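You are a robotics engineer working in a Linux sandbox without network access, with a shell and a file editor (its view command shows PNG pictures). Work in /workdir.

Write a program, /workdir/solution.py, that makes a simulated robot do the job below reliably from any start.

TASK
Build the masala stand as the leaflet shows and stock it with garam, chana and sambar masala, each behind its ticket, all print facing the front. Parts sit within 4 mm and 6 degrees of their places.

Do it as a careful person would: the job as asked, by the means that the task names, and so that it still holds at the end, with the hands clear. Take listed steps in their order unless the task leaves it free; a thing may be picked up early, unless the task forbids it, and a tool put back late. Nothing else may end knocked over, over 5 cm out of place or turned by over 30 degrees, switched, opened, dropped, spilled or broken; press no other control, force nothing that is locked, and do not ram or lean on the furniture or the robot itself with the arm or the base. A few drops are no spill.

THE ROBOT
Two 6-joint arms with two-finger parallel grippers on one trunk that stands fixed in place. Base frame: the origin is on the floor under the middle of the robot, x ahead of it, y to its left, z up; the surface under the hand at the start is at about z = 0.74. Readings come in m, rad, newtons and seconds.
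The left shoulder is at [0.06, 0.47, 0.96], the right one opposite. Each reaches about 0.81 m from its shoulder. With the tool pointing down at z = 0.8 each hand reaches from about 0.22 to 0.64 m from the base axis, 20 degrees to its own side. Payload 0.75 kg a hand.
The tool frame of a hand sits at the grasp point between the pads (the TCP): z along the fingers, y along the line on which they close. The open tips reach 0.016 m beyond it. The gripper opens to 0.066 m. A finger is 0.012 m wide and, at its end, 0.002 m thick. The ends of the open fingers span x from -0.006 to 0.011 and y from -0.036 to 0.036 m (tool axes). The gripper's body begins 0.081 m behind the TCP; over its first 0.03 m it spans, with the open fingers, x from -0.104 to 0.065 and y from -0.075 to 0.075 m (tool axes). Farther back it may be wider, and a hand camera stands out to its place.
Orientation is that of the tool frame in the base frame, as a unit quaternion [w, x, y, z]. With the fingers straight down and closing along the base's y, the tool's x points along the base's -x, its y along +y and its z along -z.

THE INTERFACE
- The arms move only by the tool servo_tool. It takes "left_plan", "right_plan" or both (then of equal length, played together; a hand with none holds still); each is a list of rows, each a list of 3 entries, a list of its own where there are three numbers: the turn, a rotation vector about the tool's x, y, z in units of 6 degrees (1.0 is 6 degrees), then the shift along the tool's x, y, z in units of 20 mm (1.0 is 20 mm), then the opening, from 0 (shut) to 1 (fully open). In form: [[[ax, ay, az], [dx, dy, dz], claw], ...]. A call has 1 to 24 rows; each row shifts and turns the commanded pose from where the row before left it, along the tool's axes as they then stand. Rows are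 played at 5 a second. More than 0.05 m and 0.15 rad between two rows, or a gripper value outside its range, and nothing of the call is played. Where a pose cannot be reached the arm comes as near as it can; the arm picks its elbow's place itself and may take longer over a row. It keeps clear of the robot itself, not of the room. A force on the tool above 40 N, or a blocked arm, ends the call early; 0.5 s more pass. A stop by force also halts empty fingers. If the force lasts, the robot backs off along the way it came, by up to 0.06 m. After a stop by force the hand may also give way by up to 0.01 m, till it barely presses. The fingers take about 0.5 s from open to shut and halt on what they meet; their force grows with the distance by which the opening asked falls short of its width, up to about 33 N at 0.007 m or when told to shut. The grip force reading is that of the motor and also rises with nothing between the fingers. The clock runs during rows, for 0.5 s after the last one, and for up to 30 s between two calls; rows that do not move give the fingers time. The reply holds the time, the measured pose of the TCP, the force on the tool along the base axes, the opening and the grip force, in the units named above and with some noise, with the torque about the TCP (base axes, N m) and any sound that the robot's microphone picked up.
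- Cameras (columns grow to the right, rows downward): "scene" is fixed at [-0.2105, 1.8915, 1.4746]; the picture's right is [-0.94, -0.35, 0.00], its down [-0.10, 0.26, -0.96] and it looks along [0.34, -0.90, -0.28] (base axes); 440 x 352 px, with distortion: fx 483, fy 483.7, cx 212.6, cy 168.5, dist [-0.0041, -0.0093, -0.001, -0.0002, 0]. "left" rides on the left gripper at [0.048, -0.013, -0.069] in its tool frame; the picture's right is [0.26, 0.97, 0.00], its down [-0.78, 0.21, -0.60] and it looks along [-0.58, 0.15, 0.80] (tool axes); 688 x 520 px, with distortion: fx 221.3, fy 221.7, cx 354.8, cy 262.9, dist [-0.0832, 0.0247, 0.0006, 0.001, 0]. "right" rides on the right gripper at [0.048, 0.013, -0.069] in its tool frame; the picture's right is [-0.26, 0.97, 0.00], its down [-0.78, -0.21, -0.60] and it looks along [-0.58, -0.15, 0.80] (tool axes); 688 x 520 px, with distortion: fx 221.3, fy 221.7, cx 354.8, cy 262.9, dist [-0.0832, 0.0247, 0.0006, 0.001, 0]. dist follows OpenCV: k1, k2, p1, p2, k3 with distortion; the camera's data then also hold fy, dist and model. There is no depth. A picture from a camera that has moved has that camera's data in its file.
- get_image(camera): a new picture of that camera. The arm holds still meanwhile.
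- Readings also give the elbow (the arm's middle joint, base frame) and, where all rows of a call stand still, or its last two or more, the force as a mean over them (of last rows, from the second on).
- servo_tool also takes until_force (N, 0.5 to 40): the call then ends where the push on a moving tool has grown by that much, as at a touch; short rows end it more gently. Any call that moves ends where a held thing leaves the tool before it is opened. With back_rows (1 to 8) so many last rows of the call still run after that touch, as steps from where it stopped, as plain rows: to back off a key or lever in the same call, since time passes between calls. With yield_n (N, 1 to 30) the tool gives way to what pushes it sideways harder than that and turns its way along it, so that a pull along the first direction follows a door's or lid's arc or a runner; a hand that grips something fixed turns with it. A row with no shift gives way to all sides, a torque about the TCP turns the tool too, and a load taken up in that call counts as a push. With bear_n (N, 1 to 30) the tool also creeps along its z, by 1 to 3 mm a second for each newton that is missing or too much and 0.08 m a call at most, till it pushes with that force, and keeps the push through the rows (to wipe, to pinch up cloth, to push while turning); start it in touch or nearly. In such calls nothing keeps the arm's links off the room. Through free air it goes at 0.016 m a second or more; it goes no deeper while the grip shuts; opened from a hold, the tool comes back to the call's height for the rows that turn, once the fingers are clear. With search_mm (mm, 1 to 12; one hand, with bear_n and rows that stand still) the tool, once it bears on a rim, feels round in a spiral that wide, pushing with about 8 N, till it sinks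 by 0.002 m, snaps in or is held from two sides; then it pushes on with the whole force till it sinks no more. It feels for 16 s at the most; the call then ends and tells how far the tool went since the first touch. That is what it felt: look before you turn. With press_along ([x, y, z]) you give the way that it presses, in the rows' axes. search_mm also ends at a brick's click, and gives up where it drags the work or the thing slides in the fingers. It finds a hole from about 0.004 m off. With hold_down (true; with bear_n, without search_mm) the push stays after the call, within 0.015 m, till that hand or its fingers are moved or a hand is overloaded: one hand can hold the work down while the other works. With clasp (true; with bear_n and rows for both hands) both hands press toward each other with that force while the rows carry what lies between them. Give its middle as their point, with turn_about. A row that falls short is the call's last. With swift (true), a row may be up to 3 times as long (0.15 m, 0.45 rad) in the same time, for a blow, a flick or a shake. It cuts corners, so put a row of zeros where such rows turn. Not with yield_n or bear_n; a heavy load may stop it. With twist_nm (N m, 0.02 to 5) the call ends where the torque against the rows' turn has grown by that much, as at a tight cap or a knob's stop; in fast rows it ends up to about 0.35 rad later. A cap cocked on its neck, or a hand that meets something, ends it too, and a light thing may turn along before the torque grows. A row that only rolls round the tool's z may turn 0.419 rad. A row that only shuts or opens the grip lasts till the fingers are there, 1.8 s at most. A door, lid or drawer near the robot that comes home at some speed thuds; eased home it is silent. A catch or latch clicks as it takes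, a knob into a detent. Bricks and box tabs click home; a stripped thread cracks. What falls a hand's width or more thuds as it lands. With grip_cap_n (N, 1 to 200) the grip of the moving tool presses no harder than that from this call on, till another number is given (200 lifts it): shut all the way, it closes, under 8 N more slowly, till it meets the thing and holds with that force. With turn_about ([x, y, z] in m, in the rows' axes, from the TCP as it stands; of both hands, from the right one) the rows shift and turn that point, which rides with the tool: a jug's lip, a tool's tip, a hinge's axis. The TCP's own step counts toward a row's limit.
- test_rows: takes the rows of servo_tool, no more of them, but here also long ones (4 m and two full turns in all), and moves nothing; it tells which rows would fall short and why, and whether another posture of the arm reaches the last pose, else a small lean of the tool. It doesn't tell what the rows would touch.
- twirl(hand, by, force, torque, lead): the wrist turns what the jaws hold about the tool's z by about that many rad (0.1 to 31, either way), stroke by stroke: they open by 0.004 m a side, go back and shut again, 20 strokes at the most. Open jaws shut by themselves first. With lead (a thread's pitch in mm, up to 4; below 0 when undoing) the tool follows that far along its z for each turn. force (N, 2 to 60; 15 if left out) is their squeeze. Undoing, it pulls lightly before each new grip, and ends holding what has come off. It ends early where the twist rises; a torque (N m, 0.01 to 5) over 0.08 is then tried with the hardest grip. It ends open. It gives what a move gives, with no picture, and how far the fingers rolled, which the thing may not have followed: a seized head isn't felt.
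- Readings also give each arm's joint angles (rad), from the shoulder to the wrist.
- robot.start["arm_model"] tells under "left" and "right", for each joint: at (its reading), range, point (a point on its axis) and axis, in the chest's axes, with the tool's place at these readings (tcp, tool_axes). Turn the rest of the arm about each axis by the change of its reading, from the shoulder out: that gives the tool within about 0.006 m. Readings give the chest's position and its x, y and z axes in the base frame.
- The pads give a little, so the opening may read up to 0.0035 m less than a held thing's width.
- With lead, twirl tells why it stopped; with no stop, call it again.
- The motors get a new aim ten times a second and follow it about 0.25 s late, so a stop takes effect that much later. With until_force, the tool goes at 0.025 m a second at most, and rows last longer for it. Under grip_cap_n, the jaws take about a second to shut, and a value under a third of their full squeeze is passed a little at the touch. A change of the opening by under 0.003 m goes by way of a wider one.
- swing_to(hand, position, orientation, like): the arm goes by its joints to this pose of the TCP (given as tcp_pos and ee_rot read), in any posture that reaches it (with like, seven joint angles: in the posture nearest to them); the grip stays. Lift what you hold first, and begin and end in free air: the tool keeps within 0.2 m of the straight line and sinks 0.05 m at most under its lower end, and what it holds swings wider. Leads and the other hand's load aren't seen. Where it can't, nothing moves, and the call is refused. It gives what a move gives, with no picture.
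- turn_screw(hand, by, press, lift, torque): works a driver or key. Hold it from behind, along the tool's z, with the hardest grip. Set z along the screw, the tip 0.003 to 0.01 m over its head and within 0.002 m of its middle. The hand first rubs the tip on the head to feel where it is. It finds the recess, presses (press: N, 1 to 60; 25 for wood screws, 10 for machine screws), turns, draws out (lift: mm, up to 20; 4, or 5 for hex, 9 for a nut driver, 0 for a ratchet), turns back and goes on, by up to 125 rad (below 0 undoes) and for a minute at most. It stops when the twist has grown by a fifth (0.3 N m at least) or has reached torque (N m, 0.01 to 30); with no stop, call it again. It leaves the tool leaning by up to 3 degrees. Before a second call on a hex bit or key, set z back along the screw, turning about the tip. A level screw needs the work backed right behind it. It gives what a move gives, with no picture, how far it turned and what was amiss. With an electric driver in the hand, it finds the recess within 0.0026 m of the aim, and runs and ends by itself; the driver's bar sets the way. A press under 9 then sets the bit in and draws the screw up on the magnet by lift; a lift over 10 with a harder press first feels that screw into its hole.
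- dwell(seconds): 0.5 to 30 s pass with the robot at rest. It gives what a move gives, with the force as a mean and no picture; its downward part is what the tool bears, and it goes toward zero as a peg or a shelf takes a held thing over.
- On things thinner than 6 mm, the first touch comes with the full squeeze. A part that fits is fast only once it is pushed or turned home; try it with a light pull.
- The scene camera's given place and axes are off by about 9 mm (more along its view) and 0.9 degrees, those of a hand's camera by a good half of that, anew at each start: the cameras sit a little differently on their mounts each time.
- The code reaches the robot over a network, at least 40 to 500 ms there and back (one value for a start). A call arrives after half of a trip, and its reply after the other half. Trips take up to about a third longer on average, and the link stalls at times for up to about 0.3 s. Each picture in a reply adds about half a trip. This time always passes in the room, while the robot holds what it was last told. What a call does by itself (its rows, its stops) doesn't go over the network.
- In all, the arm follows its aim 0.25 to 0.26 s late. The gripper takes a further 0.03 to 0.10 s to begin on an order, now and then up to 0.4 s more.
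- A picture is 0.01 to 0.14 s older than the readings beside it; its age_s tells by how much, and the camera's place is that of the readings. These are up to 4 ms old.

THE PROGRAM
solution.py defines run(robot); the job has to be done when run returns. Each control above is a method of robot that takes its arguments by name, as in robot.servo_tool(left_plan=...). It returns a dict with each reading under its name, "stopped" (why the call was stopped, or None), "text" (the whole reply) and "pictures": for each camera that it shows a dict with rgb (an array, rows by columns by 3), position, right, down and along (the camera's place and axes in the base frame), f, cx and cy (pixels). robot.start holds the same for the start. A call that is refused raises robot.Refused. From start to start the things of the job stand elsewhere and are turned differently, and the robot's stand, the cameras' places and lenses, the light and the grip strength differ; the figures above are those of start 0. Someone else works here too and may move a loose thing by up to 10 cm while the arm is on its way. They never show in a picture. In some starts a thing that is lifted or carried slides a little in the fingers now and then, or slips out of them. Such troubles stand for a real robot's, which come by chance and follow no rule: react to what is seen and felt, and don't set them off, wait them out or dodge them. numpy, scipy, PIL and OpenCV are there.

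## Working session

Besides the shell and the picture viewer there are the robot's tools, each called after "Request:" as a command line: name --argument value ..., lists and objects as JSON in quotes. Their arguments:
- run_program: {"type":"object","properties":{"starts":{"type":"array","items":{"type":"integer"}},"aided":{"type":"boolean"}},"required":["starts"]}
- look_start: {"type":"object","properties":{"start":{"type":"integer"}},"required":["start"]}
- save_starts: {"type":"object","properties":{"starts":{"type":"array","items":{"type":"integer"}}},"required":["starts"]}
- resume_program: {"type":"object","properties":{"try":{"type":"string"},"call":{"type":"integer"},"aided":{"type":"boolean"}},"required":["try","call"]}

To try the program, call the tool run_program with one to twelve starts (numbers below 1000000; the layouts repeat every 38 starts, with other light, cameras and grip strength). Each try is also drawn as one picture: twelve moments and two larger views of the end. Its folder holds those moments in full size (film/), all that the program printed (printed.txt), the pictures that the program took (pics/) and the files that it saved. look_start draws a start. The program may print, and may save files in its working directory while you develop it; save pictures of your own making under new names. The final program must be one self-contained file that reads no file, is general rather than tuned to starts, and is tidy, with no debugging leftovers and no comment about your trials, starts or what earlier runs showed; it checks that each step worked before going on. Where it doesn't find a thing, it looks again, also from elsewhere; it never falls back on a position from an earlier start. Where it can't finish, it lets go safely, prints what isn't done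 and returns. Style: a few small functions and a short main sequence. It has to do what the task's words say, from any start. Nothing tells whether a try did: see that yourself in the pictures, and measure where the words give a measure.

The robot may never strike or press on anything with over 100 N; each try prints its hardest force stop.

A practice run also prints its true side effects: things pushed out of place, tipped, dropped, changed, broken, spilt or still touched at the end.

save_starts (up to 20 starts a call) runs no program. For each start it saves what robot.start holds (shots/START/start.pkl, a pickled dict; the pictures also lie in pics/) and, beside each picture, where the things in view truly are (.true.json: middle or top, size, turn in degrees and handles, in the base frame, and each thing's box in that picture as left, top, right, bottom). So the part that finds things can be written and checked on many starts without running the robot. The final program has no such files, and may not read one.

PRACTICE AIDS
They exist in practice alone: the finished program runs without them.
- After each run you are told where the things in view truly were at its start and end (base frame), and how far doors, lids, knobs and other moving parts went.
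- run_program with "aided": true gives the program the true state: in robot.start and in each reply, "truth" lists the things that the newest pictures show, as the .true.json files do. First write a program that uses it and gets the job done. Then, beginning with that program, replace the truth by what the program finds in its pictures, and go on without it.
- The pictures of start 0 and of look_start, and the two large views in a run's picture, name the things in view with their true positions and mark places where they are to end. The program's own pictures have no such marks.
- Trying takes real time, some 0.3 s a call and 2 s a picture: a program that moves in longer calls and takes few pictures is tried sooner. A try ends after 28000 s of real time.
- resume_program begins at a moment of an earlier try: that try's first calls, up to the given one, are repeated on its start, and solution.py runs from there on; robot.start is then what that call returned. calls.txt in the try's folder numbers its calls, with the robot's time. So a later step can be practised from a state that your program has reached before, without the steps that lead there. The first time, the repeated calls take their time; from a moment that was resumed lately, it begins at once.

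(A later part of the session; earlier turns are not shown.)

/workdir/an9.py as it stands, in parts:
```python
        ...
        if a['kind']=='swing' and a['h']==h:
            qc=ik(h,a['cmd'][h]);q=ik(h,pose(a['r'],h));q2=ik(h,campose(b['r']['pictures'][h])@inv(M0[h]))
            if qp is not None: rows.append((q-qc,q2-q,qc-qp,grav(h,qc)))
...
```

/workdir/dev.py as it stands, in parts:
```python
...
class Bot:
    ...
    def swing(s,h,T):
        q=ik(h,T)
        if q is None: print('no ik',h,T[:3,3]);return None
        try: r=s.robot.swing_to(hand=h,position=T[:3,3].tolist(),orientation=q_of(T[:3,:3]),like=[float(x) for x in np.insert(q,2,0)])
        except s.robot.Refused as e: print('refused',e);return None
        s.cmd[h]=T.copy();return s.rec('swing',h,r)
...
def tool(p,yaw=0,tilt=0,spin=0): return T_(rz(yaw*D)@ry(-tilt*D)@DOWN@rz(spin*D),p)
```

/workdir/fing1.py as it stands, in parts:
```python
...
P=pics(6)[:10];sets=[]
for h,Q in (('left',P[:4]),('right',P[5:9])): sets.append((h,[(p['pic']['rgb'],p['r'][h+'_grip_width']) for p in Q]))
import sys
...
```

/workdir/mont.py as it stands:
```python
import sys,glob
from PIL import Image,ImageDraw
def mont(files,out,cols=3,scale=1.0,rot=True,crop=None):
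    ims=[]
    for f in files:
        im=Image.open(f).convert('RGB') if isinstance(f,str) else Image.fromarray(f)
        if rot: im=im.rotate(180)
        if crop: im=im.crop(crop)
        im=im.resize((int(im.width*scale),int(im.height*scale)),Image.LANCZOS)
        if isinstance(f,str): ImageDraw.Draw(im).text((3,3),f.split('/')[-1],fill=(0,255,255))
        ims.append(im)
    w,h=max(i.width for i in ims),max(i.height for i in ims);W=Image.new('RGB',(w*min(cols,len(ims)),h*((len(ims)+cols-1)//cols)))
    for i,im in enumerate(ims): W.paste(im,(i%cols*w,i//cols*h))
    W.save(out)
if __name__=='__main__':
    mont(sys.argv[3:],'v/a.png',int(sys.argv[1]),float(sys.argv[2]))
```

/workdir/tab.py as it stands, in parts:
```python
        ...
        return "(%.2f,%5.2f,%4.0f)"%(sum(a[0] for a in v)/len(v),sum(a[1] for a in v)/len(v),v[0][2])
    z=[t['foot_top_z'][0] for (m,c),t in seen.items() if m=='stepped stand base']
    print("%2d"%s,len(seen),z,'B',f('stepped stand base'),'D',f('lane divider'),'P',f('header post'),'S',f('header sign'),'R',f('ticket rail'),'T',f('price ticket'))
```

```bash
cd /workdir; mkdir -p src; cat > src/a_geometry.py <<'E'
import itertools

import cv2
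import numpy as np
from scipy import ndimage
from scipy.spatial import ConvexHull
from scipy.spatial.transform import Rotation

MM = 0.001
DEG = np.pi / 180
TABLE = 0.74


class Trouble(Exception):
    """A step could not be done."""


# ---------------------------------------------------------------- poses

def shift(x=0.0, y=0.0, z=0.0):
    pose = np.eye(4)
    pose[:3, 3] = x, y, z
    return pose


def turn(axis, angle):
    pose = np.eye(4)
    i, j = (axis + 1) % 3, (axis + 2) % 3
    pose[i, i] = pose[j, j] = np.cos(angle)
    pose[j, i] = np.sin(angle)
    pose[i, j] = -pose[j, i]
    return pose


def planar(x, y, yaw, z=TABLE):
    return shift(x, y, z) @ turn(2, yaw)


def yaw_of(pose):
    return np.arctan2(pose[1, 0], pose[0, 0])


def from_vector(v):
    """The pose given by a shift and a rotation vector."""
    pose = shift(*v[:3])
    pose[:3, :3] = cv2.Rodrigues(np.array(v[3:], float))[0]
    return pose


def to_vector(pose):
    return np.r_[pose[:3, 3], Rotation.from_matrix(pose[:3, :3]).as_rotvec()]


inv = np.linalg.inv


def apply(pose, points):
    return np.asarray(points) @ pose[:3, :3].T + pose[:3, 3]


def twist_map(pose):
    """Turns a small motion in the axes of a pose into one in the room's axes."""
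    rot = pose[:3, :3]
    return np.block([[rot, np.cross(pose[:3, 3], rot, axis=0)], [np.zeros((3, 3)), rot]])


def between(start, end, step=0.02, angle=0.1):
    """Poses along the straight way from start to end, without the start."""
    move = to_vector(inv(start) @ end)
    count = int(max(np.linalg.norm(move[:3]) / step, np.linalg.norm(move[3:]) / angle)) + 1
    return [start @ from_vector(move * (i + 1) / count) for i in range(count)]


def aim(x, y, z, heading=0, tilt=0, spin=0):
    """A tool pose: fingers down, then tilted toward the heading (degrees)."""
    return planar(x, y, heading * DEG, z) @ turn(1, (180 - tilt) * DEG) @ turn(2, spin * DEG)


E
cat > src/b_shapes.py <<'E'
# ---------------------------------------------------------------- shapes

class Shape:
    """A solid made of convex pieces, with points along its outer edges."""

    def __init__(self, *pieces):
        self.pieces = pieces
        self.corners = np.concatenate(pieces)
        faces = [np.unique(ConvexHull(p).equations.round(6) + 0.0, axis=0) for p in pieces]
        most = max(map(len, faces))
        self.faces = np.array([np.resize(f, (most, 4)) for f in faces], np.float32)
        points, ways = [], []
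        for k, piece in enumerate(pieces):
            on = np.abs(piece @ faces[k][:, :3].T + faces[k][:, 3]) < 0.01 * MM
            for i, j in zip(*np.nonzero(np.triu(on.astype(int) @ on.T >= 2, 1))):
                way = piece[j] - piece[i]
                length = np.linalg.norm(way)
                count = int(length / (2.5 * MM)) + 1
                along = piece[i] + np.outer((np.arange(count) + 0.5) / count, way)
                along = along[(np.delete(self.gaps(along), k, axis=1) > 0.1 * MM).all(1)]
                points += list(along)
                ways += [way / length] * len(along)
        self.points, self.ways = np.array(points), np.array(ways)

    def gaps(self, points):
        """How far each point lies outside each piece."""
        return (self.faces[..., :3] @ points.T + self.faces[..., 3:]).max(1).T

    def hides(self, eye, points):
        """Which of the points the solid hides from the eye."""
        rays = (points - eye).astype(np.float32)
        outside = (self.faces @ np.append(eye, 1).astype(np.float32))[..., None] + 1e-5
        rate = self.faces[..., :3] @ rays.T + 1e-12
        meet = -outside / rate
        enter = np.where(rate < 0, meet, 0).max(1).clip(0)
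        leave = np.where(rate > 0, meet, 1).min(1)
        return (enter < np.minimum(leave, 1 - 0.4 * MM / np.linalg.norm(rays, axis=1))).any(0)


def block(xs, ys, zs):
    """The corners of a block, from its extents in mm."""
    return np.array(list(itertools.product(xs, ys, zs)), float) * MM


def brick(width, depth, height, x=0, y=0, z=0):
    return block((x - width / 2, x + width / 2), (y - depth / 2, y + depth / 2), (z, z + height))


def base_pieces():
    """The stepped base: x to the right as seen from its front, y to its back."""
    rims = [(-90, -31, 30), (-31, 27, 55), (27, 97.6, 80)]
    trays = [(-90, -76, 30), (-76, -31, 22), (-31, -18, 55), (-18, 27, 47), (27, 40, 80), (40, 84, 72), (84, 97.6, 80)]
    slots = [(-90, -85, 30), (-85, 87, 10), (87, 97.6, 80)]
    cuts = [-160] + [x + side for x in SLOTS for side in (-3.4, 3.4)] + [160]
    profiles = [rims] + [slots, trays] * 3 + [slots, rims]
    pieces = [block(xs, (y0, y1), (0, top)) for xs, steps in zip(zip(cuts, cuts[1:]), profiles) for y0, y1, top in steps]
    pieces += [block(xs, (97.6, 112.4), (0, 80)) for xs in ((-160, -122.4), (-107.6, 107.6), (122.4, 160))]
    return pieces + [block((-160, 160), (112.4, 122), (0, 80)), block((-160, 160), (-122, -90), (0, 16))]


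SLOTS = (-138, -46, 46, 138)
BASE = Shape(*base_pieces())
BOX = Shape(brick(80, 38, 110))
RAIL = Shape(brick(312, 24, 20))
SIGN = Shape(brick(306, 24, 70))
POST = Shape(brick(14, 14, 185))
TICKET = Shape(brick(60, 4, 42))


class Thing:
    """Something in the room. Its origin is the middle of its underside."""

    def __init__(self, name, shape, pose):
        self.name, self.shape, self.pose = name, shape, pose


E
cat > src/c_arm.py <<'E'
# ---------------------------------------------------------------- arms

JOINT_LOW = np.array([-3.0, -1.75, 0.26, -3.0, 0.12, -3.0])
JOINT_HIGH = np.array([3.0, 1.2, 3.0, 3.0, 2.13, 3.0])
UPPER_ARM, ELBOW_BEND = np.hypot(0.06, 0.3), np.arctan2(0.06, 0.3)
FOREARM, HAND = 0.3, 0.2
# What the readings miss: joint zeros, shoulder place, flex of shoulder, elbow and wrist, camera mount.
ERROR_SPREAD = np.r_[[0.05] * 6, 0.008, 0.008, 0.004, 0.001, 0.002, 0.01, [0.001] * 3, [0.003] * 3]


def weight_torques(q):
    """Roughly what the arm's own weight puts on each joint."""
    rise = q[1] + q[2]
    wrist = 0.7 * (np.cos(rise) * np.cos(q[3]) * np.sin(q[4]) + np.sin(rise) * np.cos(q[4]))
    elbow = 3.7 * np.sin(rise) + wrist
    pitch = 0.7 * (np.cos(rise) * np.sin(q[4]) + np.sin(rise) * np.cos(q[3]) * np.cos(q[4]))
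    return np.array([0, elbow + 6.2 * np.sin(q[1] + ELBOW_BEND), elbow, 0, pitch, 0])


class Arm:
    """The geometry of one arm, as its motors read it and as it truly is."""

    def __init__(self, name, side):
        self.name, self.side = name, side
        self.shoulder = np.array([0.06, 0.47 * side, 0.96])
        self.given_mount = turn(2, -15 * side * DEG) @ shift(0.0493, 0, -0.0693) @ turn(1, -36.6 * DEG) @ turn(2, 90 * DEG)
        self.mount = self.given_mount
        self.errors = np.zeros(len(ERROR_SPREAD))

    def links(self, q):
        """Poses of the elbow, the wrist and the tool."""
        elbow = shift(*self.shoulder) @ turn(2, q[0]) @ turn(1, q[1]) @ shift(0.06, 0, 0.3)
        wrist = elbow @ turn(1, q[2]) @ shift(z=FOREARM)
        return elbow, wrist, wrist @ turn(2, q[3]) @ turn(1, q[4]) @ turn(2, q[5]) @ shift(z=HAND)

    def forward(self, q):
        return self.links(q)[2]

    def backward(self, pose):
        """The joint angles for a tool pose; out of reach, those of the stretched arm."""
        x, y, z = pose[:3, 3] - HAND * pose[:3, 2] - self.shoulder
        cosine = (x * x + y * y + z * z - UPPER_ARM ** 2 - FOREARM ** 2) / (2 * UPPER_ARM * FOREARM)
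        bend = np.arccos(np.clip(cosine, -1, 1))
        lift = np.arctan2(np.hypot(x, y), z) - np.arctan2(FOREARM * np.sin(bend), UPPER_ARM + FOREARM * np.cos(bend))
        waist = np.arctan2(y, x)
        m = (turn(2, waist) @ turn(1, lift + bend)).T @ pose
        return np.array([waist, lift - ELBOW_BEND, bend + ELBOW_BEND, np.arctan2(m[1, 2], m[0, 2]),
                         np.arccos(np.clip(m[2, 2], -1, 1)), np.arctan2(m[2, 1], -m[2, 0])])

    def joint_errors(self, q, errors):
        return errors[:6] + np.array([0, errors[9], errors[10], 0, errors[11], 0]) * weight_torques(q)

    def true_pose(self, q, errors=None):
        errors = self.errors if errors is None else errors
        return shift(*errors[6:9]) @ self.forward(q + self.joint_errors(q, errors))

    def camera_pose(self, q, errors=None):
        errors = self.errors if errors is None else errors
        return self.true_pose(q, errors) @ self.mount @ from_vector(errors[12:])

    def solve(self, pose):
        """The joint readings at which the tool truly has this pose."""
        q = self.backward(shift(*-self.errors[6:9]) @ pose)
        return q - self.joint_errors(q - self.joint_errors(q, self.errors), self.errors)


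E
cat > src/d_view.py <<'E'
# ---------------------------------------------------------------- pictures

# One finger, in mm from the middle of its pad: straight edges of its outline, and points around it.
FINGER_EDGES = np.array([[(-7.0, 0.8, 13.0), (-27.7, 6.5, -45.2)], [(6.0, 4.0, 14.3), (15.2, 24.3, -32.0)],
                         [(-2.4, 0.1, 18.7), (2.8, 0.2, 19.0)], [(-22.0, 7.9, -62.9), (-22.0, 7.9, -73.1)]]) * MM
FINGER_HULL = np.array([(-5, -1, 21), (5, -1, 21), (7, 5, 16), (-29, 5, -45), (-24, 7, -75), (17, 26, -30),
                        (17, 30, -60), (17, 5, -45), (15, 7, -75), (15, 30, -75), (-29, 26, -45)]) * MM


def both_fingers(points, width):
    points = points + (0, width / 2, 0)
    return np.stack([points, points * (1, -1, 1)])


class View:
    """A picture from a hand's camera, and where it was taken."""

    def __init__(self, arm, picture, width):
        self.arm, self.rgb, self.width = arm, picture["rgb"], width
        self.lens = [picture[key] for key in ("f", "fy", "cx", "cy", "dist")]
        given = shift(*picture["position"])
        given[:3, :3] = np.c_[picture["right"], picture["down"], picture["along"]]
        self.q = arm.backward(from_vector(to_vector(given)) @ inv(arm.given_mount))
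        self.slack = np.zeros(6)
        self.smooth = cv2.GaussianBlur(16 * np.sqrt(self.rgb + np.float32(8)), (0, 0), 0.6)
        self.free = np.zeros(self.rgb.shape[:2], np.uint8)
        self.free[4:-4, 4:-4] = 1
        for finger in apply(inv(arm.mount), both_fingers(FINGER_HULL, width)):
            outline = cv2.convexHull(self.pixels(finger).clip(-4000, 4000).astype(np.int32))
            cv2.fillConvexPoly(self.free, outline, 0)
        self.place()

    def place(self):
        self.camera = self.arm.camera_pose(self.q) @ from_vector(self.slack)

    def pixels(self, points):
        """Where points, given in the camera's axes, show in the picture."""
        fx, fy, cx, cy, (k1, k2, p1, p2, k3) = self.lens
        depth = np.maximum(points[..., 2], 0.002)
        x, y = points[..., 0] / depth, points[..., 1] / depth
        r = np.minimum(x * x + y * y, 6)
        bulge = 1 + r * (k1 + r * (k2 + r * k3))
        return np.stack([fx * (x * bulge + 2 * p1 * x * y + p2 * (r + 2 * x * x)) + cx,
                         fy * (y * bulge + 2 * p2 * x * y + p1 * (r + 2 * y * y)) + cy], -1)

    def project(self, points):
        return self.pixels(apply(inv(self.camera), points))

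    def shows(self, pixels):
        return sample(self.free, pixels, cv2.INTER_NEAREST) > 0

    def visible(self, points, things):
        """Which of the points are neither behind a finger nor behind one of the things."""
        seen = self.shows(self.project(points))
        eye = self.camera[:3, 3]
        for thing in things:
            if seen.any():
                back = inv(thing.pose)
                seen[seen] = ~thing.shape.hides(apply(back, eye), apply(back, points[seen]))
        return seen

    def find_edges(self, pixels, normals, radius):
        """How far along each normal the likeliest edge lies, and whether there is one."""
        steps = np.arange(-radius - 1, radius + 1.1, 0.5)
        line = pixels[:, None] + steps[:, None] * normals[:, None]
        aside = (normals[:, ::-1] * (1, -1))[:, None]
        profile = (sample(self.smooth, line + aside) + sample(self.smooth, line - aside)) / 2
        slope = np.linalg.norm(profile[:, 2:] - profile[:, :-2], axis=2)
        before, here, after = slope[:, :-2], slope[:, 1:-1], slope[:, 2:]
        peaks = (here >= before) & (here > after) & (here > 3)
        merit = peaks * np.sqrt(np.minimum(here, 25)) * np.exp(-(steps[2:-2] / radius) ** 2)
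        best = np.arange(len(merit)), merit.argmax(1)
        fine = 0.25 * (before - after)[best] / np.minimum((before - 2 * here + after)[best], -1e-6)
        return steps[2:-2][best[1]] + fine.clip(-0.25, 0.25), peaks.any(1)

    def match(self, points, ways, radius):
        """For edge points: how a small motion moves each across its edge, how far it should, and if it was found."""
        pixels = self.project(points)
        rates = np.stack([self.project(points + 1e-5 * e) - pixels for e in np.eye(3)], -1) / 1e-5
        along = (rates @ ways[..., None])[..., 0]
        normals = along[:, ::-1] * (-1, 1) / (np.linalg.norm(along, axis=1, keepdims=True) + 1e-9)
        pull = (normals[:, None] @ rates)[:, 0]
        return (np.c_[pull, np.cross(points, pull)], *self.find_edges(pixels, normals, radius))

    def edge_points(self, thing, others, spacing=5):
        """The visible edge points of a thing, thinned out to about this spacing in pixels."""
        points, ways = apply(thing.pose, thing.shape.points), thing.shape.ways @ thing.pose[:3, :3].T
        rays = points - self.camera[:3, 3]
        seen_length = np.linalg.norm(np.cross(rays, ways), axis=1) / (rays ** 2).sum(1) * 2.5 * MM * self.lens[0]
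        keep = np.flatnonzero(np.diff(np.cumsum(seen_length) // spacing, prepend=-1))
        keep = keep[self.visible(points[keep], [thing] + [other for other in others if other is not thing])]
        return points[keep], ways[keep]


def sample(image, pixels, how=cv2.INTER_LINEAR):
    grid = pixels.astype(np.float32).reshape(-1, pixels.shape[-2], 2)
    if pixels.ndim == 2 and len(pixels) > 30000:
        return np.concatenate([sample(image, part, how) for part in np.array_split(pixels, 2)])
    return cv2.remap(image, grid, None, how).reshape(pixels.shape[:-1] + image.shape[2:])


def fit_mount(arm, views):
    """Finds where the camera truly sits on the hand, from the fingers' outline against the wall."""
    share = [np.linspace(0, 1, n)[:, None] for n in (30, 30, 4, 8)]
    line = np.concatenate([a + s * (b - a) for (a, b), s in zip(FINGER_EDGES, share)])
    ways = both_fingers(np.concatenate([(b - a) + 0 * s for (a, b), s in zip(FINGER_EDGES, share)]), 0).reshape(-1, 3)
    outlines = [both_fingers(line, view.width).reshape(-1, 3) for view in views]
    grid = np.array(list(itertools.product(np.arange(-21, 22, 1.5) * MM, repeat=3)))
    cost = 0
    for view, outline in zip(views, outlines):
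        grey = cv2.GaussianBlur(view.rgb.max(2), (0, 0), 1)
        dark = grey < 0.45 * np.percentile(grey, 85)
        distance = np.maximum(ndimage.distance_transform_edt(dark), ndimage.distance_transform_edt(~dark))
        pixels = view.pixels(apply(inv(arm.given_mount), outline[::3] - grid[:, None]))
        cost += sample(np.float32(12 - distance.clip(0, 12)), pixels).mean(1)
    mount = shift(*grid[cost.argmax()]) @ arm.given_mount
    prior = np.diag(np.r_[[0.01] * 3, [0.006] * 3] ** -2)
    for radius in (8, 6, 4, 3, 2, 2, 2):
        matrix, target = prior.copy(), prior @ to_vector(inv(mount) @ arm.given_mount)
        for view, outline in zip(views, outlines):
            view.camera = mount
            rows, offsets, found = view.match(outline, ways, radius)
            rows = -rows @ twist_map(mount)
            weights = found / (1 + (3 * offsets / radius) ** 2)
            matrix += rows.T * weights @ rows
            target += rows.T * weights @ offsets
        mount = mount @ from_vector(np.linalg.solve(matrix, target))
    return mount, np.mean(found & (np.abs(offsets) < 1))


E
cat > build.sh <<'E'
cat /workdir/src/[a-y]_*.py > /workdir/core.py
E
cat > dv.py <<'E'
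from core import *
import pickle,glob,time,re
from mont import mont
np.set_printoptions(precision=1,suppress=True,linewidth=200)
def shots(run,s):
    L=pickle.load(open(f'/workdir/runs/{run:03d}_start{s}/log.pkl','rb'));out=[];truth={}
    for e in L:
        for t in (e['r'].get('truth') or []): truth.setdefault((t['name'],tuple(np.round(t['centre'],2))),t)
        if e['kind']=='pic': out.append((e['h'],e['r']['pictures'][e['h']],r[e['h']+'_grip_width']))
        else: r=e['r']
    return out,list(truth.values())
def tpose(t): return planar(t['centre'][0],t['centre'][1],t['yaw']*DEG,t['foot_top_z'][0])
def dots(im,uv,c,scale=1,r=12):
    for u in uv: cv2.circle(im,tuple(np.round(((u+.5)*scale-.5)*16).clip(-1e5,1e5).astype(int)),r,c,-1,cv2.LINE_AA,4)
def overlay(v,things,scale=1,mask=True,spacing=3):
    im=v.rgb.copy()
    if mask: im[v.free==0]=im[v.free==0]//2+np.uint8([0,0,70])
    im=cv2.resize(im,None,fx=scale,fy=scale,interpolation=cv2.INTER_CUBIC)
    for k,t in enumerate(things):
        P,_=v.edge_points(t,things,spacing/scale);dots(im,v.project(P),[(0,255,255),(0,255,0),(255,255,255),(255,0,255)][k%4],scale)
    return im
E
cat > t1.py <<'E'
from dv import *
ims=[];out={}
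for s in (0,1,3,7,11,20):
    S,truth=shots(9,s)
    for h,side in (('left',1),('right',-1)):
        a=Arm(h,side);V=[View(a,p,w) for hh,p,w in S if hh==h];t=time.time()
        a.mount,g=fit_mount(a,V[:2]);out[s,h]=a.mount
        print(s,h,(a.mount[:3,3]-a.given_mount[:3,3])*1e3,to_vector(inv(a.given_mount)@a.mount)[3:]*1e3,round(g,2),round(time.time()-t,2),[round(v.width*1e3,1) for v in V[:3]])
        V=[View(a,p,w) for hh,p,w in S if hh==h][:3]
        if s in(3,11): ims+=[overlay(v,[]) for v in V]
mont(ims,'v/a.png',6,.45);pickle.dump(out,open('mounts.pkl','wb'))
print(to_vector(Arm('left',1).given_mount)*1e3,to_vector(Arm('left',-1).given_mount)*1e3,len(BASE.points),BASE.faces.shape)
E
sh build.sh; python3 t1.py
```

```text
0 left [-6.1 -2.9 -4.9] [-2.1  5.9 -3.1] 0.92 0.34 [66.0, 20.5, 0.4]
0 right [-3.3 -4.4  2.8] [-5.6  0.6 -6.4] 0.9 0.23 [66.0, 20.3, 0.7]
1 left [ 4.5 -6.4  1.8] [0.9 4.2 3.9] 0.9 0.25 [65.9, 19.6, 1.1]
1 right [-4.4 -8.3  5.3] [0.2 1.3 2.3] 0.89 0.22 [65.9, 19.7, 2.1]
3 left [-2.3 -6.1  0.8] [-2.1  7.4  0.9] 0.92 0.23 [66.0, 19.6, 1.0]
3 right [-12.   -3.9  15.3] [-7.5 -5.6 -1.1] 0.88 0.23 [66.0, 19.6, 1.0]
7 left [-7.3  2.9 -1.1] [ -8.8 -10.   -0.3] 0.94 0.24 [65.8, 19.6, 1.7]
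7 right [-0.5 -8.4  6.7] [-6.2  0.2  7.7] 0.89 0.21 [65.9, 20.3, 0.6]
11 left [-4.6  3.3  3.8] [0.4 6.8 1.6] 0.9 0.24 [66.0, 19.4, 0.6]
11 right [-0.8  4.7 -9.7] [-0.1  0.7 -1.2] 0.88 0.22 [66.2, 20.0, 2.3]
20 left [ 0.4 -0.4  4.5] [-3.6  2.2 12.1] 0.89 0.24 [66.1, 20.0, 2.2]
20 right [-1.9 -3.3  6.6] [-1.7 -0.4  7. ] 0.89 0.22 [65.9, 19.8, 2.2]
[  47.6  -12.8  -69.3 -543.7 -417.2 1261.5] [  47.6   12.8  -69.3 -447.2 -582.8 1762.1] 2823 (44, 6, 4)
```

View /workdir/v/a.png

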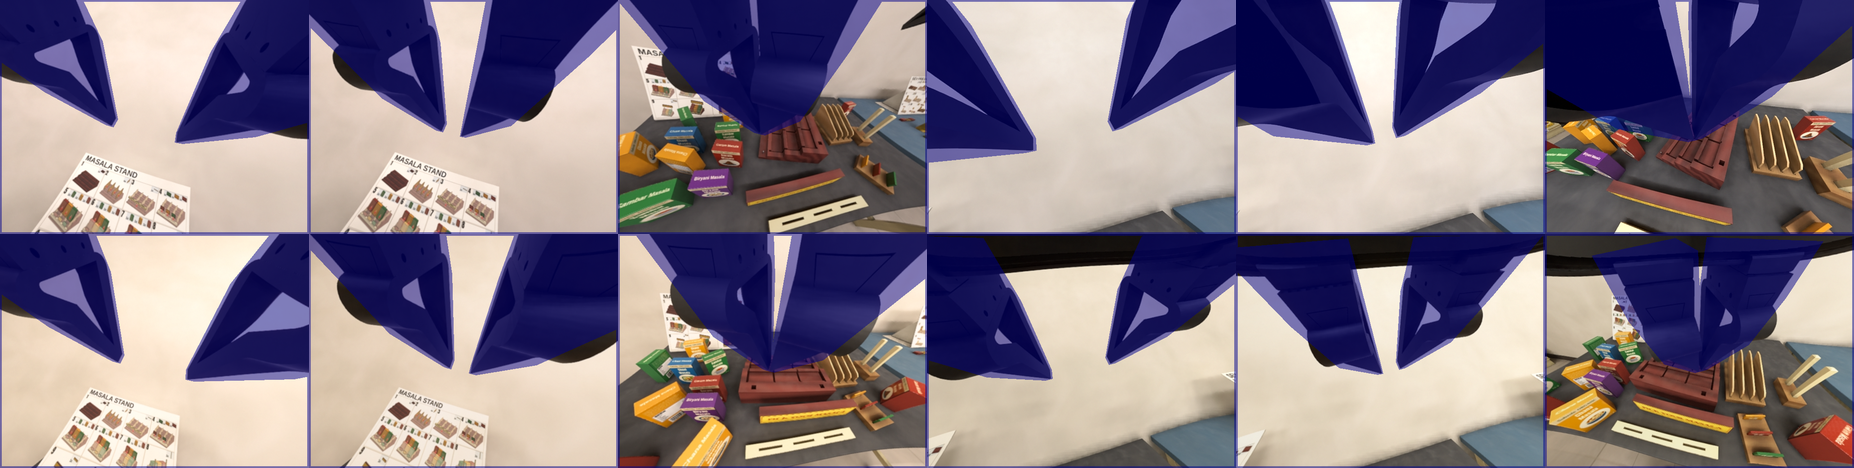

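```bash
cd /workdir; cat > t2.py <<'E'
from dv import *
M=pickle.load(open('mounts.pkl','rb'))
g=np.stack(np.meshgrid(np.arange(-40,41,1.),np.arange(-4,45,1.),np.arange(-80,24,1.),indexing='ij'),-1)*MM
out=np.zeros(g.shape[:3]);n=out.copy()
for s in (0,1,3,7,11,20):
    S,truth=shots(9,s)
    for h,side in (('left',1),('right',-1)):
        a=Arm(h,side);a.mount=M[s,h];V=[View(a,p,w) for hh,p,w in S if hh==h][:2]
        for v in V:
            gr=cv2.GaussianBlur(v.rgb.max(2),(0,0),1);light=(gr>0.6*np.percentile(gr,85)).astype(np.uint8)
            for P in both_fingers(g.reshape(-1,3),v.width):
                C=apply(inv(a.mount),P);out+=(sample(light,v.pixels(C),cv2.INTER_NEAREST)*(C[:,2]>.003)).reshape(out.shape)
occ=out<=1
ims=[]
for z in range(-70,21,10):
    sl=occ[:,:,z+80];xs,ys=np.nonzero(sl)
    if len(xs): print(z,'x',xs.min()-40,xs.max()-40,'y',ys.min()-4,ys.max()-4, 'xmax at y=5,15,25,30:',[ (np.nonzero(sl[:,y+4])[0].max()-40 if sl[:,y+4].any() else None) for y in (5,15,25,30)])
    ims.append(np.repeat(np.uint8(sl*200+30)[...,None],3,2))
ims+=[np.repeat(np.uint8(occ.any(0)*200+30)[...,None],3,2),np.repeat(np.uint8(occ.any(1)*200+30)[...,None],3,2)]
mont(ims,'v/a.png',6,3,rot=False)
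E
python3 t2.py
```

```text
-70 x -40 40 y -4 44 xmax at y=5,15,25,30: [np.int64(7), np.int64(40), np.int64(40), np.int64(40)]
-60 x -40 40 y 8 44 xmax at y=5,15,25,30: [None, np.int64(22), np.int64(40), np.int64(40)]
-50 x -40 40 y 7 44 xmax at y=5,15,25,30: [None, np.int64(27), np.int64(24), np.int64(16)]
-40 x -40 21 y 6 40 xmax at y=5,15,25,30: [None, np.int64(20), np.int64(21), np.int64(19)]
-30 x -40 18 y 5 44 xmax at y=5,15,25,30: [np.int64(18), np.int64(16), np.int64(13), np.int64(10)]
-20 x -40 15 y 4 44 xmax at y=5,15,25,30: [np.int64(15), np.int64(13), np.int64(8), np.int64(4)]
-10 x -40 13 y 3 44 xmax at y=5,15,25,30: [np.int64(12), np.int64(10), np.int64(3), np.int64(-1)]
0 x -40 10 y 2 44 xmax at y=5,15,25,30: [np.int64(9), np.int64(5), np.int64(-2), np.int64(-6)]
10 x -40 7 y 1 44 xmax at y=5,15,25,30: [np.int64(6), np.int64(0), np.int64(-8), np.int64(-11)]
20 x -40 4 y 1 44 xmax at y=5,15,25,30: [np.int64(2), np.int64(-6), np.int64(-13), np.int64(-17)]
```

View /workdir/v/a.png

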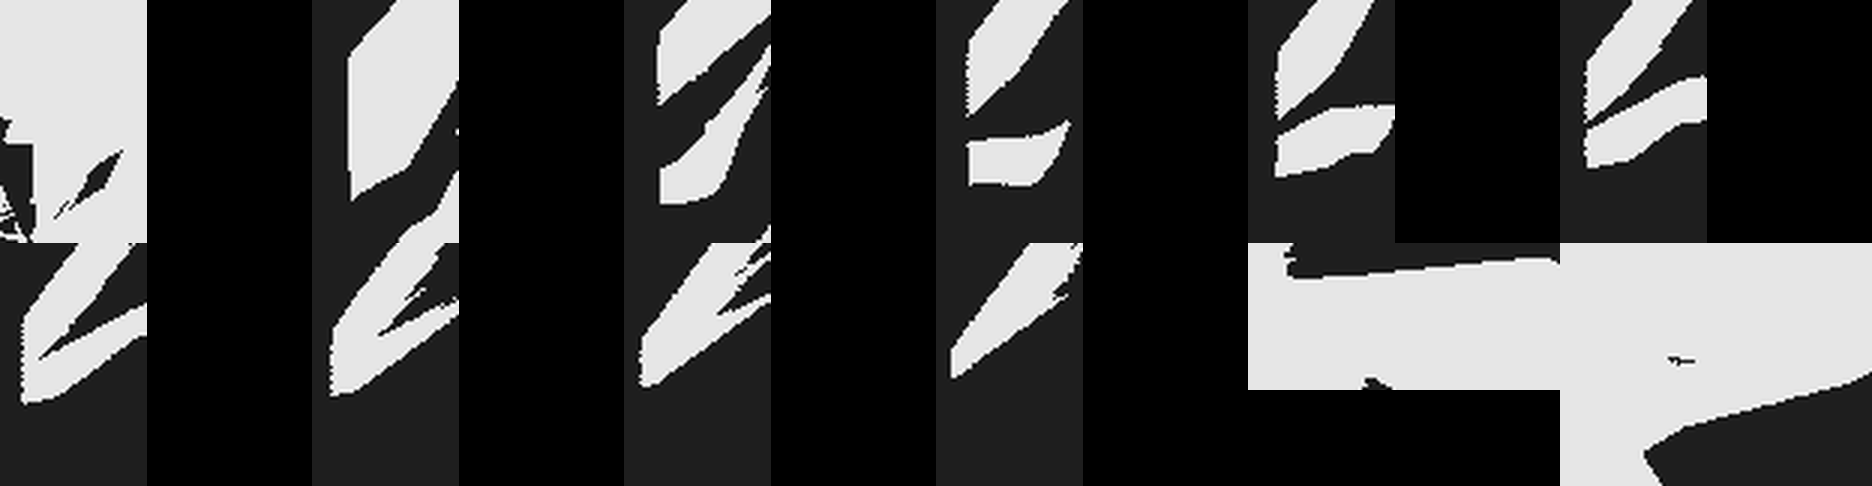

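```bash
cd /workdir; python3 - <<'E'
import re
p='src/d_view.py';s=open(p).read()
a=s.index('FINGER_HULL');b=s.index('def both_fingers')
s=s[:a]+'''FINGER_PARTS = [np.array(part) * MM for part in (
    [(-5, -1, 21), (4, -1, 21), (7, 5, 16), (-29, 5, -45), (-24, 7, -75), (17, 26, -30), (28, 6, -48), (15, 7, -75)],
    [(28, 6, -48), (28, 21, -47), (22, 32, -40), (14, 33, -30), (18, 6, -25), (15, 31, -75), (15, 7, -75), (-24, 7, -75)])]


'''+s[b:]
s=s.replace('''        self.free[4:-4, 4:-4] = 1
        for finger in apply(inv(arm.mount), both_fingers(FINGER_HULL, width)):
''','''        self.free[4:-80, 4:-4] = 1
        for finger in apply(inv(arm.mount), both_fingers(np.concatenate(FINGER_PARTS), width)).reshape(4, -1, 3):
''')
open(p,'w').write(s)
E
cat > src/e_fit.py <<'E'
# ---------------------------------------------------------------- fitting shapes to pictures

FIXED = np.full(6, 1e-7)
ON_TABLE = np.array([0.02, 0.02, 1e-7, 1e-7, 1e-7, 0.3])
STEADY = np.array([0.4 * MM] * 3 + [0.0012] * 3)
EDGE_NOISE = 1.0


def camera_rates(view):
    """How the view's camera moves with each of its arm's errors."""
    arm = view.arm
    back = inv(arm.camera_pose(view.q))
    return np.array([to_vector(arm.camera_pose(view.q, arm.errors + 1e-6 * e) @ back) for e in np.eye(len(arm.errors))]).T / 1e-6


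def adjust(views, spreads, scene=(), radii=(4, 3, 2, 1.5), slack=STEADY, arms=()):
    """Moves things, cameras and, for the arms named, their errors until the edges agree with the pictures.

    spreads tells for each thing to be fitted how far it may be off along and about its axes.
    Returns for each of them the share of its edge points that lie on an edge, and their number."""
    things = list(spreads)
    scene = things + [thing for thing in scene if thing not in spreads]
    spread = np.concatenate([*spreads.values()] + [slack] * len(views) + [ERROR_SPREAD] * len(arms))
    blocks = np.split(np.arange(len(spread)), np.cumsum([6] * (len(things) + len(views)) + [len(ERROR_SPREAD)] * len(arms)))
    column = dict(zip([*things, *views, *arms], blocks))
    state = np.concatenate([np.zeros(6 * len(things))] + [view.slack for view in views] + [arm.errors for arm in arms])
    for radius in radii:
        terms, hits = [], {thing: [] for thing in things}
        for view in views:
            moves = np.zeros((6, len(state)))
            moves[:, column[view]] = -twist_map(view.camera)
            if view.arm in arms:
                moves[:, column[view.arm]] = -camera_rates(view)
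            for thing in things:
                points, ways = view.edge_points(thing, scene)
                if len(points):
                    rows, offsets, found = view.match(points, ways, radius)
                    hits[thing] += list(found & (np.abs(offsets) < 0.8))
                    both = moves.copy()
                    both[:, column[thing]] = twist_map(thing.pose)
                    terms.append((both, rows[found], offsets[found]))
        step = np.zeros(len(state))
        for softness in (radius, radius / 2, radius / 4):
            matrix, target = np.diag(spread ** -2), -state * spread ** -2
            for both, rows, offsets in terms:
                weighted = rows.T / (1 + ((offsets - rows @ (both @ step)) / softness) ** 2) / EDGE_NOISE ** 2
                matrix += both.T @ (weighted @ rows) @ both
                target += both.T @ (weighted @ offsets)
            step = spread * np.linalg.solve(matrix * np.outer(spread, spread), spread * target)
        state = state + step
        for thing in things:
            thing.pose = thing.pose @ from_vector(step[column[thing]])
        for arm in arms:
            arm.errors = state[column[arm]]
        for view in views:
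            view.slack = state[column[view]]
            view.place()
    return {thing: (sum(hit) / (len(hit) + 3), len(hit)) for thing, hit in hits.items()}


E
cat > t3.py <<'E'
from dv import *
import sys
M=pickle.load(open('mounts.pkl','rb'))
s=int(sys.argv[1]);S,truth=shots(9,s);ims=[]
base=Thing('base',BASE,tpose([t for t in truth if 'base' in t['name']][0]))
for h,side in (('left',1),('right',-1)):
    a=Arm(h,side);a.mount=M[s,h];V=[View(a,p,w) for hh,p,w in S if hh==h][2:]
    t=time.time();v=V[0];v.edge_points(base,[]);print(time.time()-t)
    ims+=[overlay(v,[base]) for v in V[:3]]
mont(ims,'v/a.png',3,.9)
E
sh build.sh; python3 t3.py 1
```

```text
0.0015647411346435547
0.0011751651763916016
```

View /workdir/v/a.png

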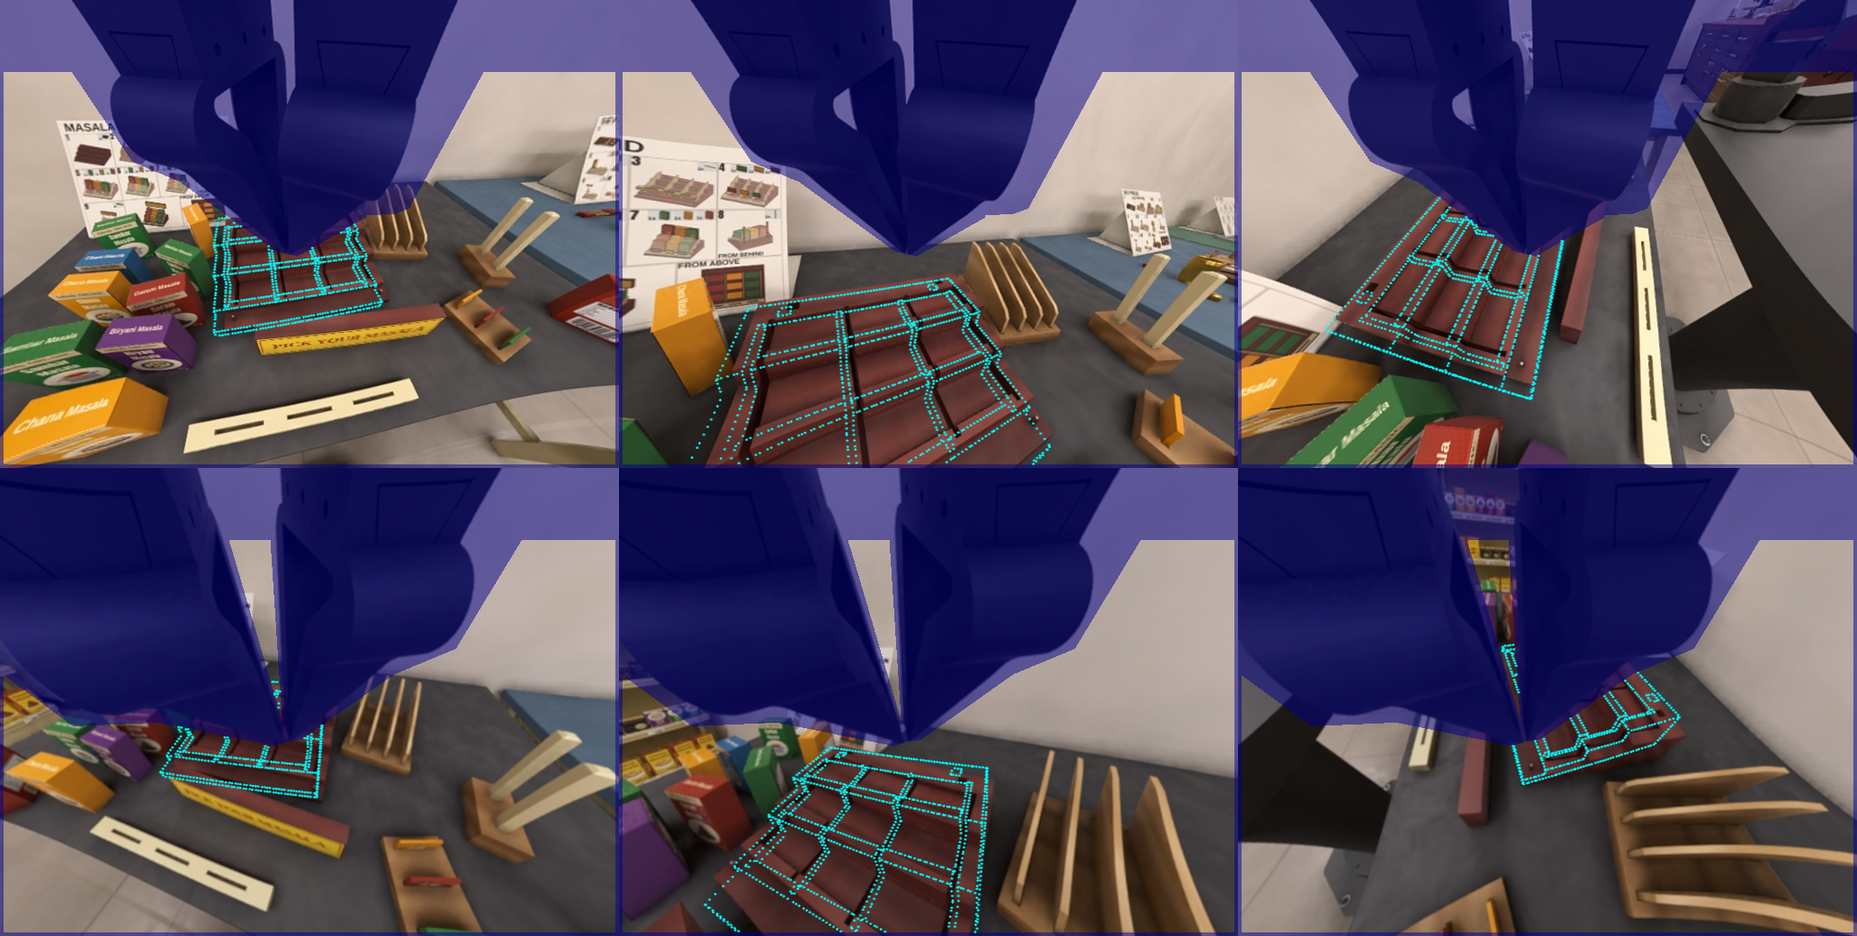

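```bash
cd /workdir; python3 - <<'E'
p='src/d_view.py';s=open(p).read()
s=s.replace('''    def edge_points(self''','''    @functools.cached_property
    def edge_distance(self):
        """For each of eight directions, how far each pixel is from an edge that runs that way."""
        dx, dy = (cv2.Sobel(self.smooth, cv2.CV_32F, *order) for order in ((1, 0), (0, 1)))
        edges = cv2.Canny(dx.astype(np.int16), dy.astype(np.int16), 14, 28, L2gradient=True) > 0
        way = np.arctan2(-2 * (dx * dy).sum(2), (dy * dy - dx * dx).sum(2)) / (2 * np.pi) * 8
        maps = [cv2.distanceTransform(np.uint8(~edges | (np.abs((way - k + 4) % 8 - 4) > 0.9)), cv2.DIST_L2, 3) for k in range(8)]
        return np.minimum(maps, 15).astype(np.float16)

    def edge_points(self''')
open(p,'w').write(s)
p='src/a_geometry.py';s=open(p).read()
s=s.replace('import itertools','import functools\nimport itertools')
open(p,'w').write(s)
E
cat >> src/e_fit.py <<'E'
def scan(thing, views, scene, span, step, turns, tolerance):
    """Slides and turns a thing over the table; returns the best pose at each turn, best first."""
    line = np.arange(-span, span + step / 2, step)
    moves = np.array([(x, y, 0) for x in line for y in line])
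    results = []
    for angle in turns:
        trial = Thing(thing.name, thing.shape, thing.pose @ turn(2, angle))
        total, count = np.zeros(len(moves)), 10
        for view in views:
            points, ways = view.edge_points(trial, [other for other in scene if other is not thing], spacing=12)
            if len(points):
                along = view.project(points + 1e-4 * ways) - view.project(points)
                way = np.round(np.arctan2(along[:, 1], along[:, 0]) / np.pi * 8).astype(int) % 8
                u, v = np.moveaxis(view.project(points + moves[:, None]).round().astype(int), -1, 0)
                u, v = u.clip(0, view.free.shape[1] - 1), v.clip(0, view.free.shape[0] - 1)
                near = 1 - np.minimum(view.edge_distance[way, v, u].astype(np.float32) / tolerance, 1)
                total += np.where(view.free[v, u], near, 0.25).sum(1)
                count += len(points)
        results.append((total.max() / count, shift(*moves[total.argmax()]) @ trial.pose))
    return sorted(results, key=lambda result: -result[0])


LOOSE = np.array([0.015] * 3 + [0.05] * 3)


def lock_on(thing, view, turns, scene=()):
    """Finds a thing near its pose in a view whose camera may be far off; returns how well, and where it shows."""
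    best = 0, thing.pose
    for _, pose in scan(thing, [view], scene, 0.048, 0.004, turns, 7)[:5]:
        trial = Thing(thing.name, thing.shape, pose)
        spread = np.array([0.02, 0.02, 0.015, 0.05, 0.05, 0.1])
        share, count = adjust([view], {trial: spread}, [t for t in scene if t is not thing], (8, 7, 6, 5, 4, 3, 2, 2), FIXED)[trial]
        if count > 120 and share > best[0]:
            best = share, trial.pose
    return best


E
cat > t3.py <<'E'
from dv import *
import sys
M=pickle.load(open('mounts.pkl','rb'))
for s in (0,1,3,7,11,20):
  S,truth=shots(9,s);ims=[]
  base=Thing('base',BASE,tpose([t for t in truth if 'base' in t['name']][0]));T0=base.pose.copy();arms=[];good=[]
  for h,side in (('left',1),('right',-1)):
    a=Arm(h,side);arms.append(a);a.mount=M[s,h];V=[View(a,p,w) for hh,p,w in S if hh==h][2:];o=[]
    t=time.time()
    for v in V:
        sh,P=lock_on(base,v,[k*np.pi/2+d*DEG for k in range(4) for d in (-8,-4,0,4,8)])
        o.append('%.2f %4d %4.0f'%(sh,len(v.edge_points(base,[])[0]),yaw_of(inv(base.pose)@P)/DEG))
        if sh>.55:
            v.slack=to_vector(inv(v.camera)@base.pose@inv(P)@v.camera);v.place();good.append(v)
    print(s,h[0],'|'.join(o),round(time.time()-t,1))
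  t=time.time();r=adjust(good,{base:ON_TABLE},arms=arms,radii=(3,3,2,2,1.5,1.5))
  print(r[base],to_vector(inv(T0)@base.pose)*1e3,time.time()-t)
  for a in arms: print(a.errors*1e3,' slack',np.sqrt(np.mean([v.slack**2 for v in good if v.arm is a],0))*1e3)
E
sh build.sh; python3 t3.py 1
```

```text
0 l 0.97  181    0|0.95  534   -0|0.95  160   -1|0.55  259    0|0.00   26   -0|0.00    0   -0|0.00   13   -0|0.00    0   -0|0.54  264   -1 1.7
0 r 0.99  307   -4|0.97  487   -4|0.98  427   -4|0.93  473   -4|0.93  253   -4|0.00   19   -0|0.31   97    6|0.00   14   -0|0.98  236   -4 2.3
(np.float64(0.9264793783622236), 3343) [ 9.9 10.2  0.  -0.  -0.  -2.2] 0.25029969215393066
[  -5.5   58.8 -121.6  -32.4   17.4   -5.4   -1.9    9.6   -5.6   -0.6    0.6   16.8   -2.1   -1.    -1.8    2.    -0.9    0.2]  slack [0.4 0.3 0.3 0.9 0.8 1. ]
[ -4.8  -0.9 -10.4  -2.8 -26.4 -80.2   0.3  -7.9   0.7   0.4   0.8   7.1  -0.3  -1.5  -2.2   0.9  -0.1  -0.4]  slack [0.1 0.1 0.1 0.3 0.2 0.2]
1 l 0.91  377   -1|0.98  532   -0|0.91  474   -0|0.98  526   -0|0.91  327   -0|0.00   32    0|0.00  116    0|0.00   16    0|0.93  386   -0 2.3
1 r 0.84  222   -5|0.90  546   -5|0.93  236   -6|0.92  263   -6|0.00   62    0|0.00    0    0|0.00    8    0|0.00   23    0|0.35  133    2 1.8
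(np.float64(0.9187739463601533), 3912) [-3.5  1.  -0.  -0.   0.  16.7] 0.2549281120300293
[  5.    2.9  -3.8  15.3  27.1 -16.3   0.8  -1.5   2.5   0.1   0.3   4.    1.   -1.3  -2.1   1.2   0.2  -0.7]  slack [0.1 0.1 0.1 0.1 0.3 0.2]
[ 15.    1.1  -2.7 -23.3 -27.2 -95.9  -0.9   0.9   1.8  -0.1   0.7   9.   -0.3  -0.9  -1.6   2.8  -0.   -0.4]  slack [0.1 0.1 0.1 0.1 0.2 0.1]
3 l 0.88  280    0|0.91  482   -1|0.92   94   -0|0.51  190   -2|0.00   55   -0|0.00    0   -0|0.00    0   -0|0.00    0   -0|0.34  277 -179 1.7
3 r 0.96  256   -3|0.98  401   -2|0.96  474   -3|0.93  398   -3|0.96  179   -3|0.00   33   -0|0.00   57   -0|0.00    0   -0|0.89  170   -3 2.0
(np.float64(0.9389199255121042), 2682) [-5.3  7.8 -0.  -0.   0.  -5.2] 0.21961688995361328
[ 12.8  10.1 -25.2 -81.1 -19.   16.9  -0.9   4.3   1.3   0.1   0.2   7.    0.6  -0.1  -0.7   1.8   0.7   0.3]  slack [0.1 0.1 0.1 0.1 0.2 0.1]
[ -8.1  -1.8   1.5 -10.7  10.7 -52.5   0.3  -2.9   1.9   0.2   0.1   4.4  -0.8  -1.3  -2.2   1.1   0.2   0.2]  slack [0.1 0.1 0.2 0.2 0.3 0.2]
7 l 0.91  246    5|0.40  414    6|0.86  227    6|0.52  313    8|0.36   50   88|0.00   12   -0|0.00   38   -0|0.00   11   -0|0.54  205    7 1.9
7 r 0.94  301   -4|0.96  439   -4|0.90  294   -5|0.91  278   -5|0.46  127  173|0.00    5   -0|0.00    3   -0|0.00   25   -0|0.87  235   -4 1.9
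(np.float64(0.9124579124579124), 2076) [ 3.6  8.1 -0.  -0.   0.  28.7] 0.16447210311889648
[-9.1  0.7  5.1 63.9 28.2 67.   1.6 -2.2  3.  -0.4  0.1 -0.2 -0.2 -0.6 -0.8  4.1 -0.3  0.1]  slack [0.1 0.1 0.1 0.3 0.5 0. ]
[ 43.3   7.4 -15.  -72.4 -41.6 -60.2  -1.8   0.8   0.5   0.1   0.7   7.7  -0.5  -0.9  -2.1   0.4   0.2  -0.1]  slack [0.1 0.1 0.1 0.1 0.2 0.4]
11 l 0.81  241   -3|0.94  473   -2|0.88  288   -3|0.88  339   -3|0.00  101    0|0.00    0    0|0.00   41    0|0.00    2    0|0.83  176   -3 1.9
11 r 0.88  235    0|0.96  468   -0|0.92  278   -1|0.97  381   -1|0.28  156  -95|0.00    0    0|0.00   57    0|0.00    0    0|0.60  295   -2 1.8
(np.float64(0.9115796098174953), 3175) [-2.7 -3.6 -0.   0.   0.  -4. ] 0.25534486770629883
[-10.1   6.9 -20.2  20.1 -12.7 -57.2  -0.6  -1.1   0.9   0.4   0.7   4.    1.   -1.4  -2.2   2.6  -0.2  -0.8]  slack [0.1 0.1 0.2 0.3 0.4 0.5]
[  8.7  17.9 -27.9 -58.7  41.9   4.4   0.    1.6  -0.3  -0.2  -0.    2.8  -0.8  -1.4  -2.    0.7  -1.1  -0.3]  slack [0.1 0.1 0.1 0.4 0.3 0.3]
20 l 0.92  113   -2|0.83  395   -2|0.00   10   -0|0.00   79   -0|0.00    0   -0|0.00    0   -0|0.00    0   -0|0.00    0   -0|0.69  142   -2 1.1
20 r 0.88  268    3|0.91  435    3|0.95  393    3|0.91  278    3|0.92  553    3|0.93  342    3|0.88  359    3|0.00   18   -0|0.00   30   -0 2.1
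(np.float64(0.8972162740899358), 3266) [ -3.3   6.8  -0.    0.    0.  -14.6] 0.21935606002807617
[ -2.2   6.9 -26.5 -11.6  -5.  -15.6  -1.3   3.1   0.1   0.4  -0.    1.3  -0.1  -0.   -0.2  -0.6  -0.2  -0.2]  slack [0.  0.  0.  0.1 0.3 0.1]
[-12.3  -2.5   4.9  12.6  -0.7  57.1   0.8  -2.    3.4   0.2  -0.1   3.5  -0.7  -1.4  -2.8  -0.5  -0.5   0.1]  slack [0.1 0.1 0.1 0.2 0.6 0.4]
```

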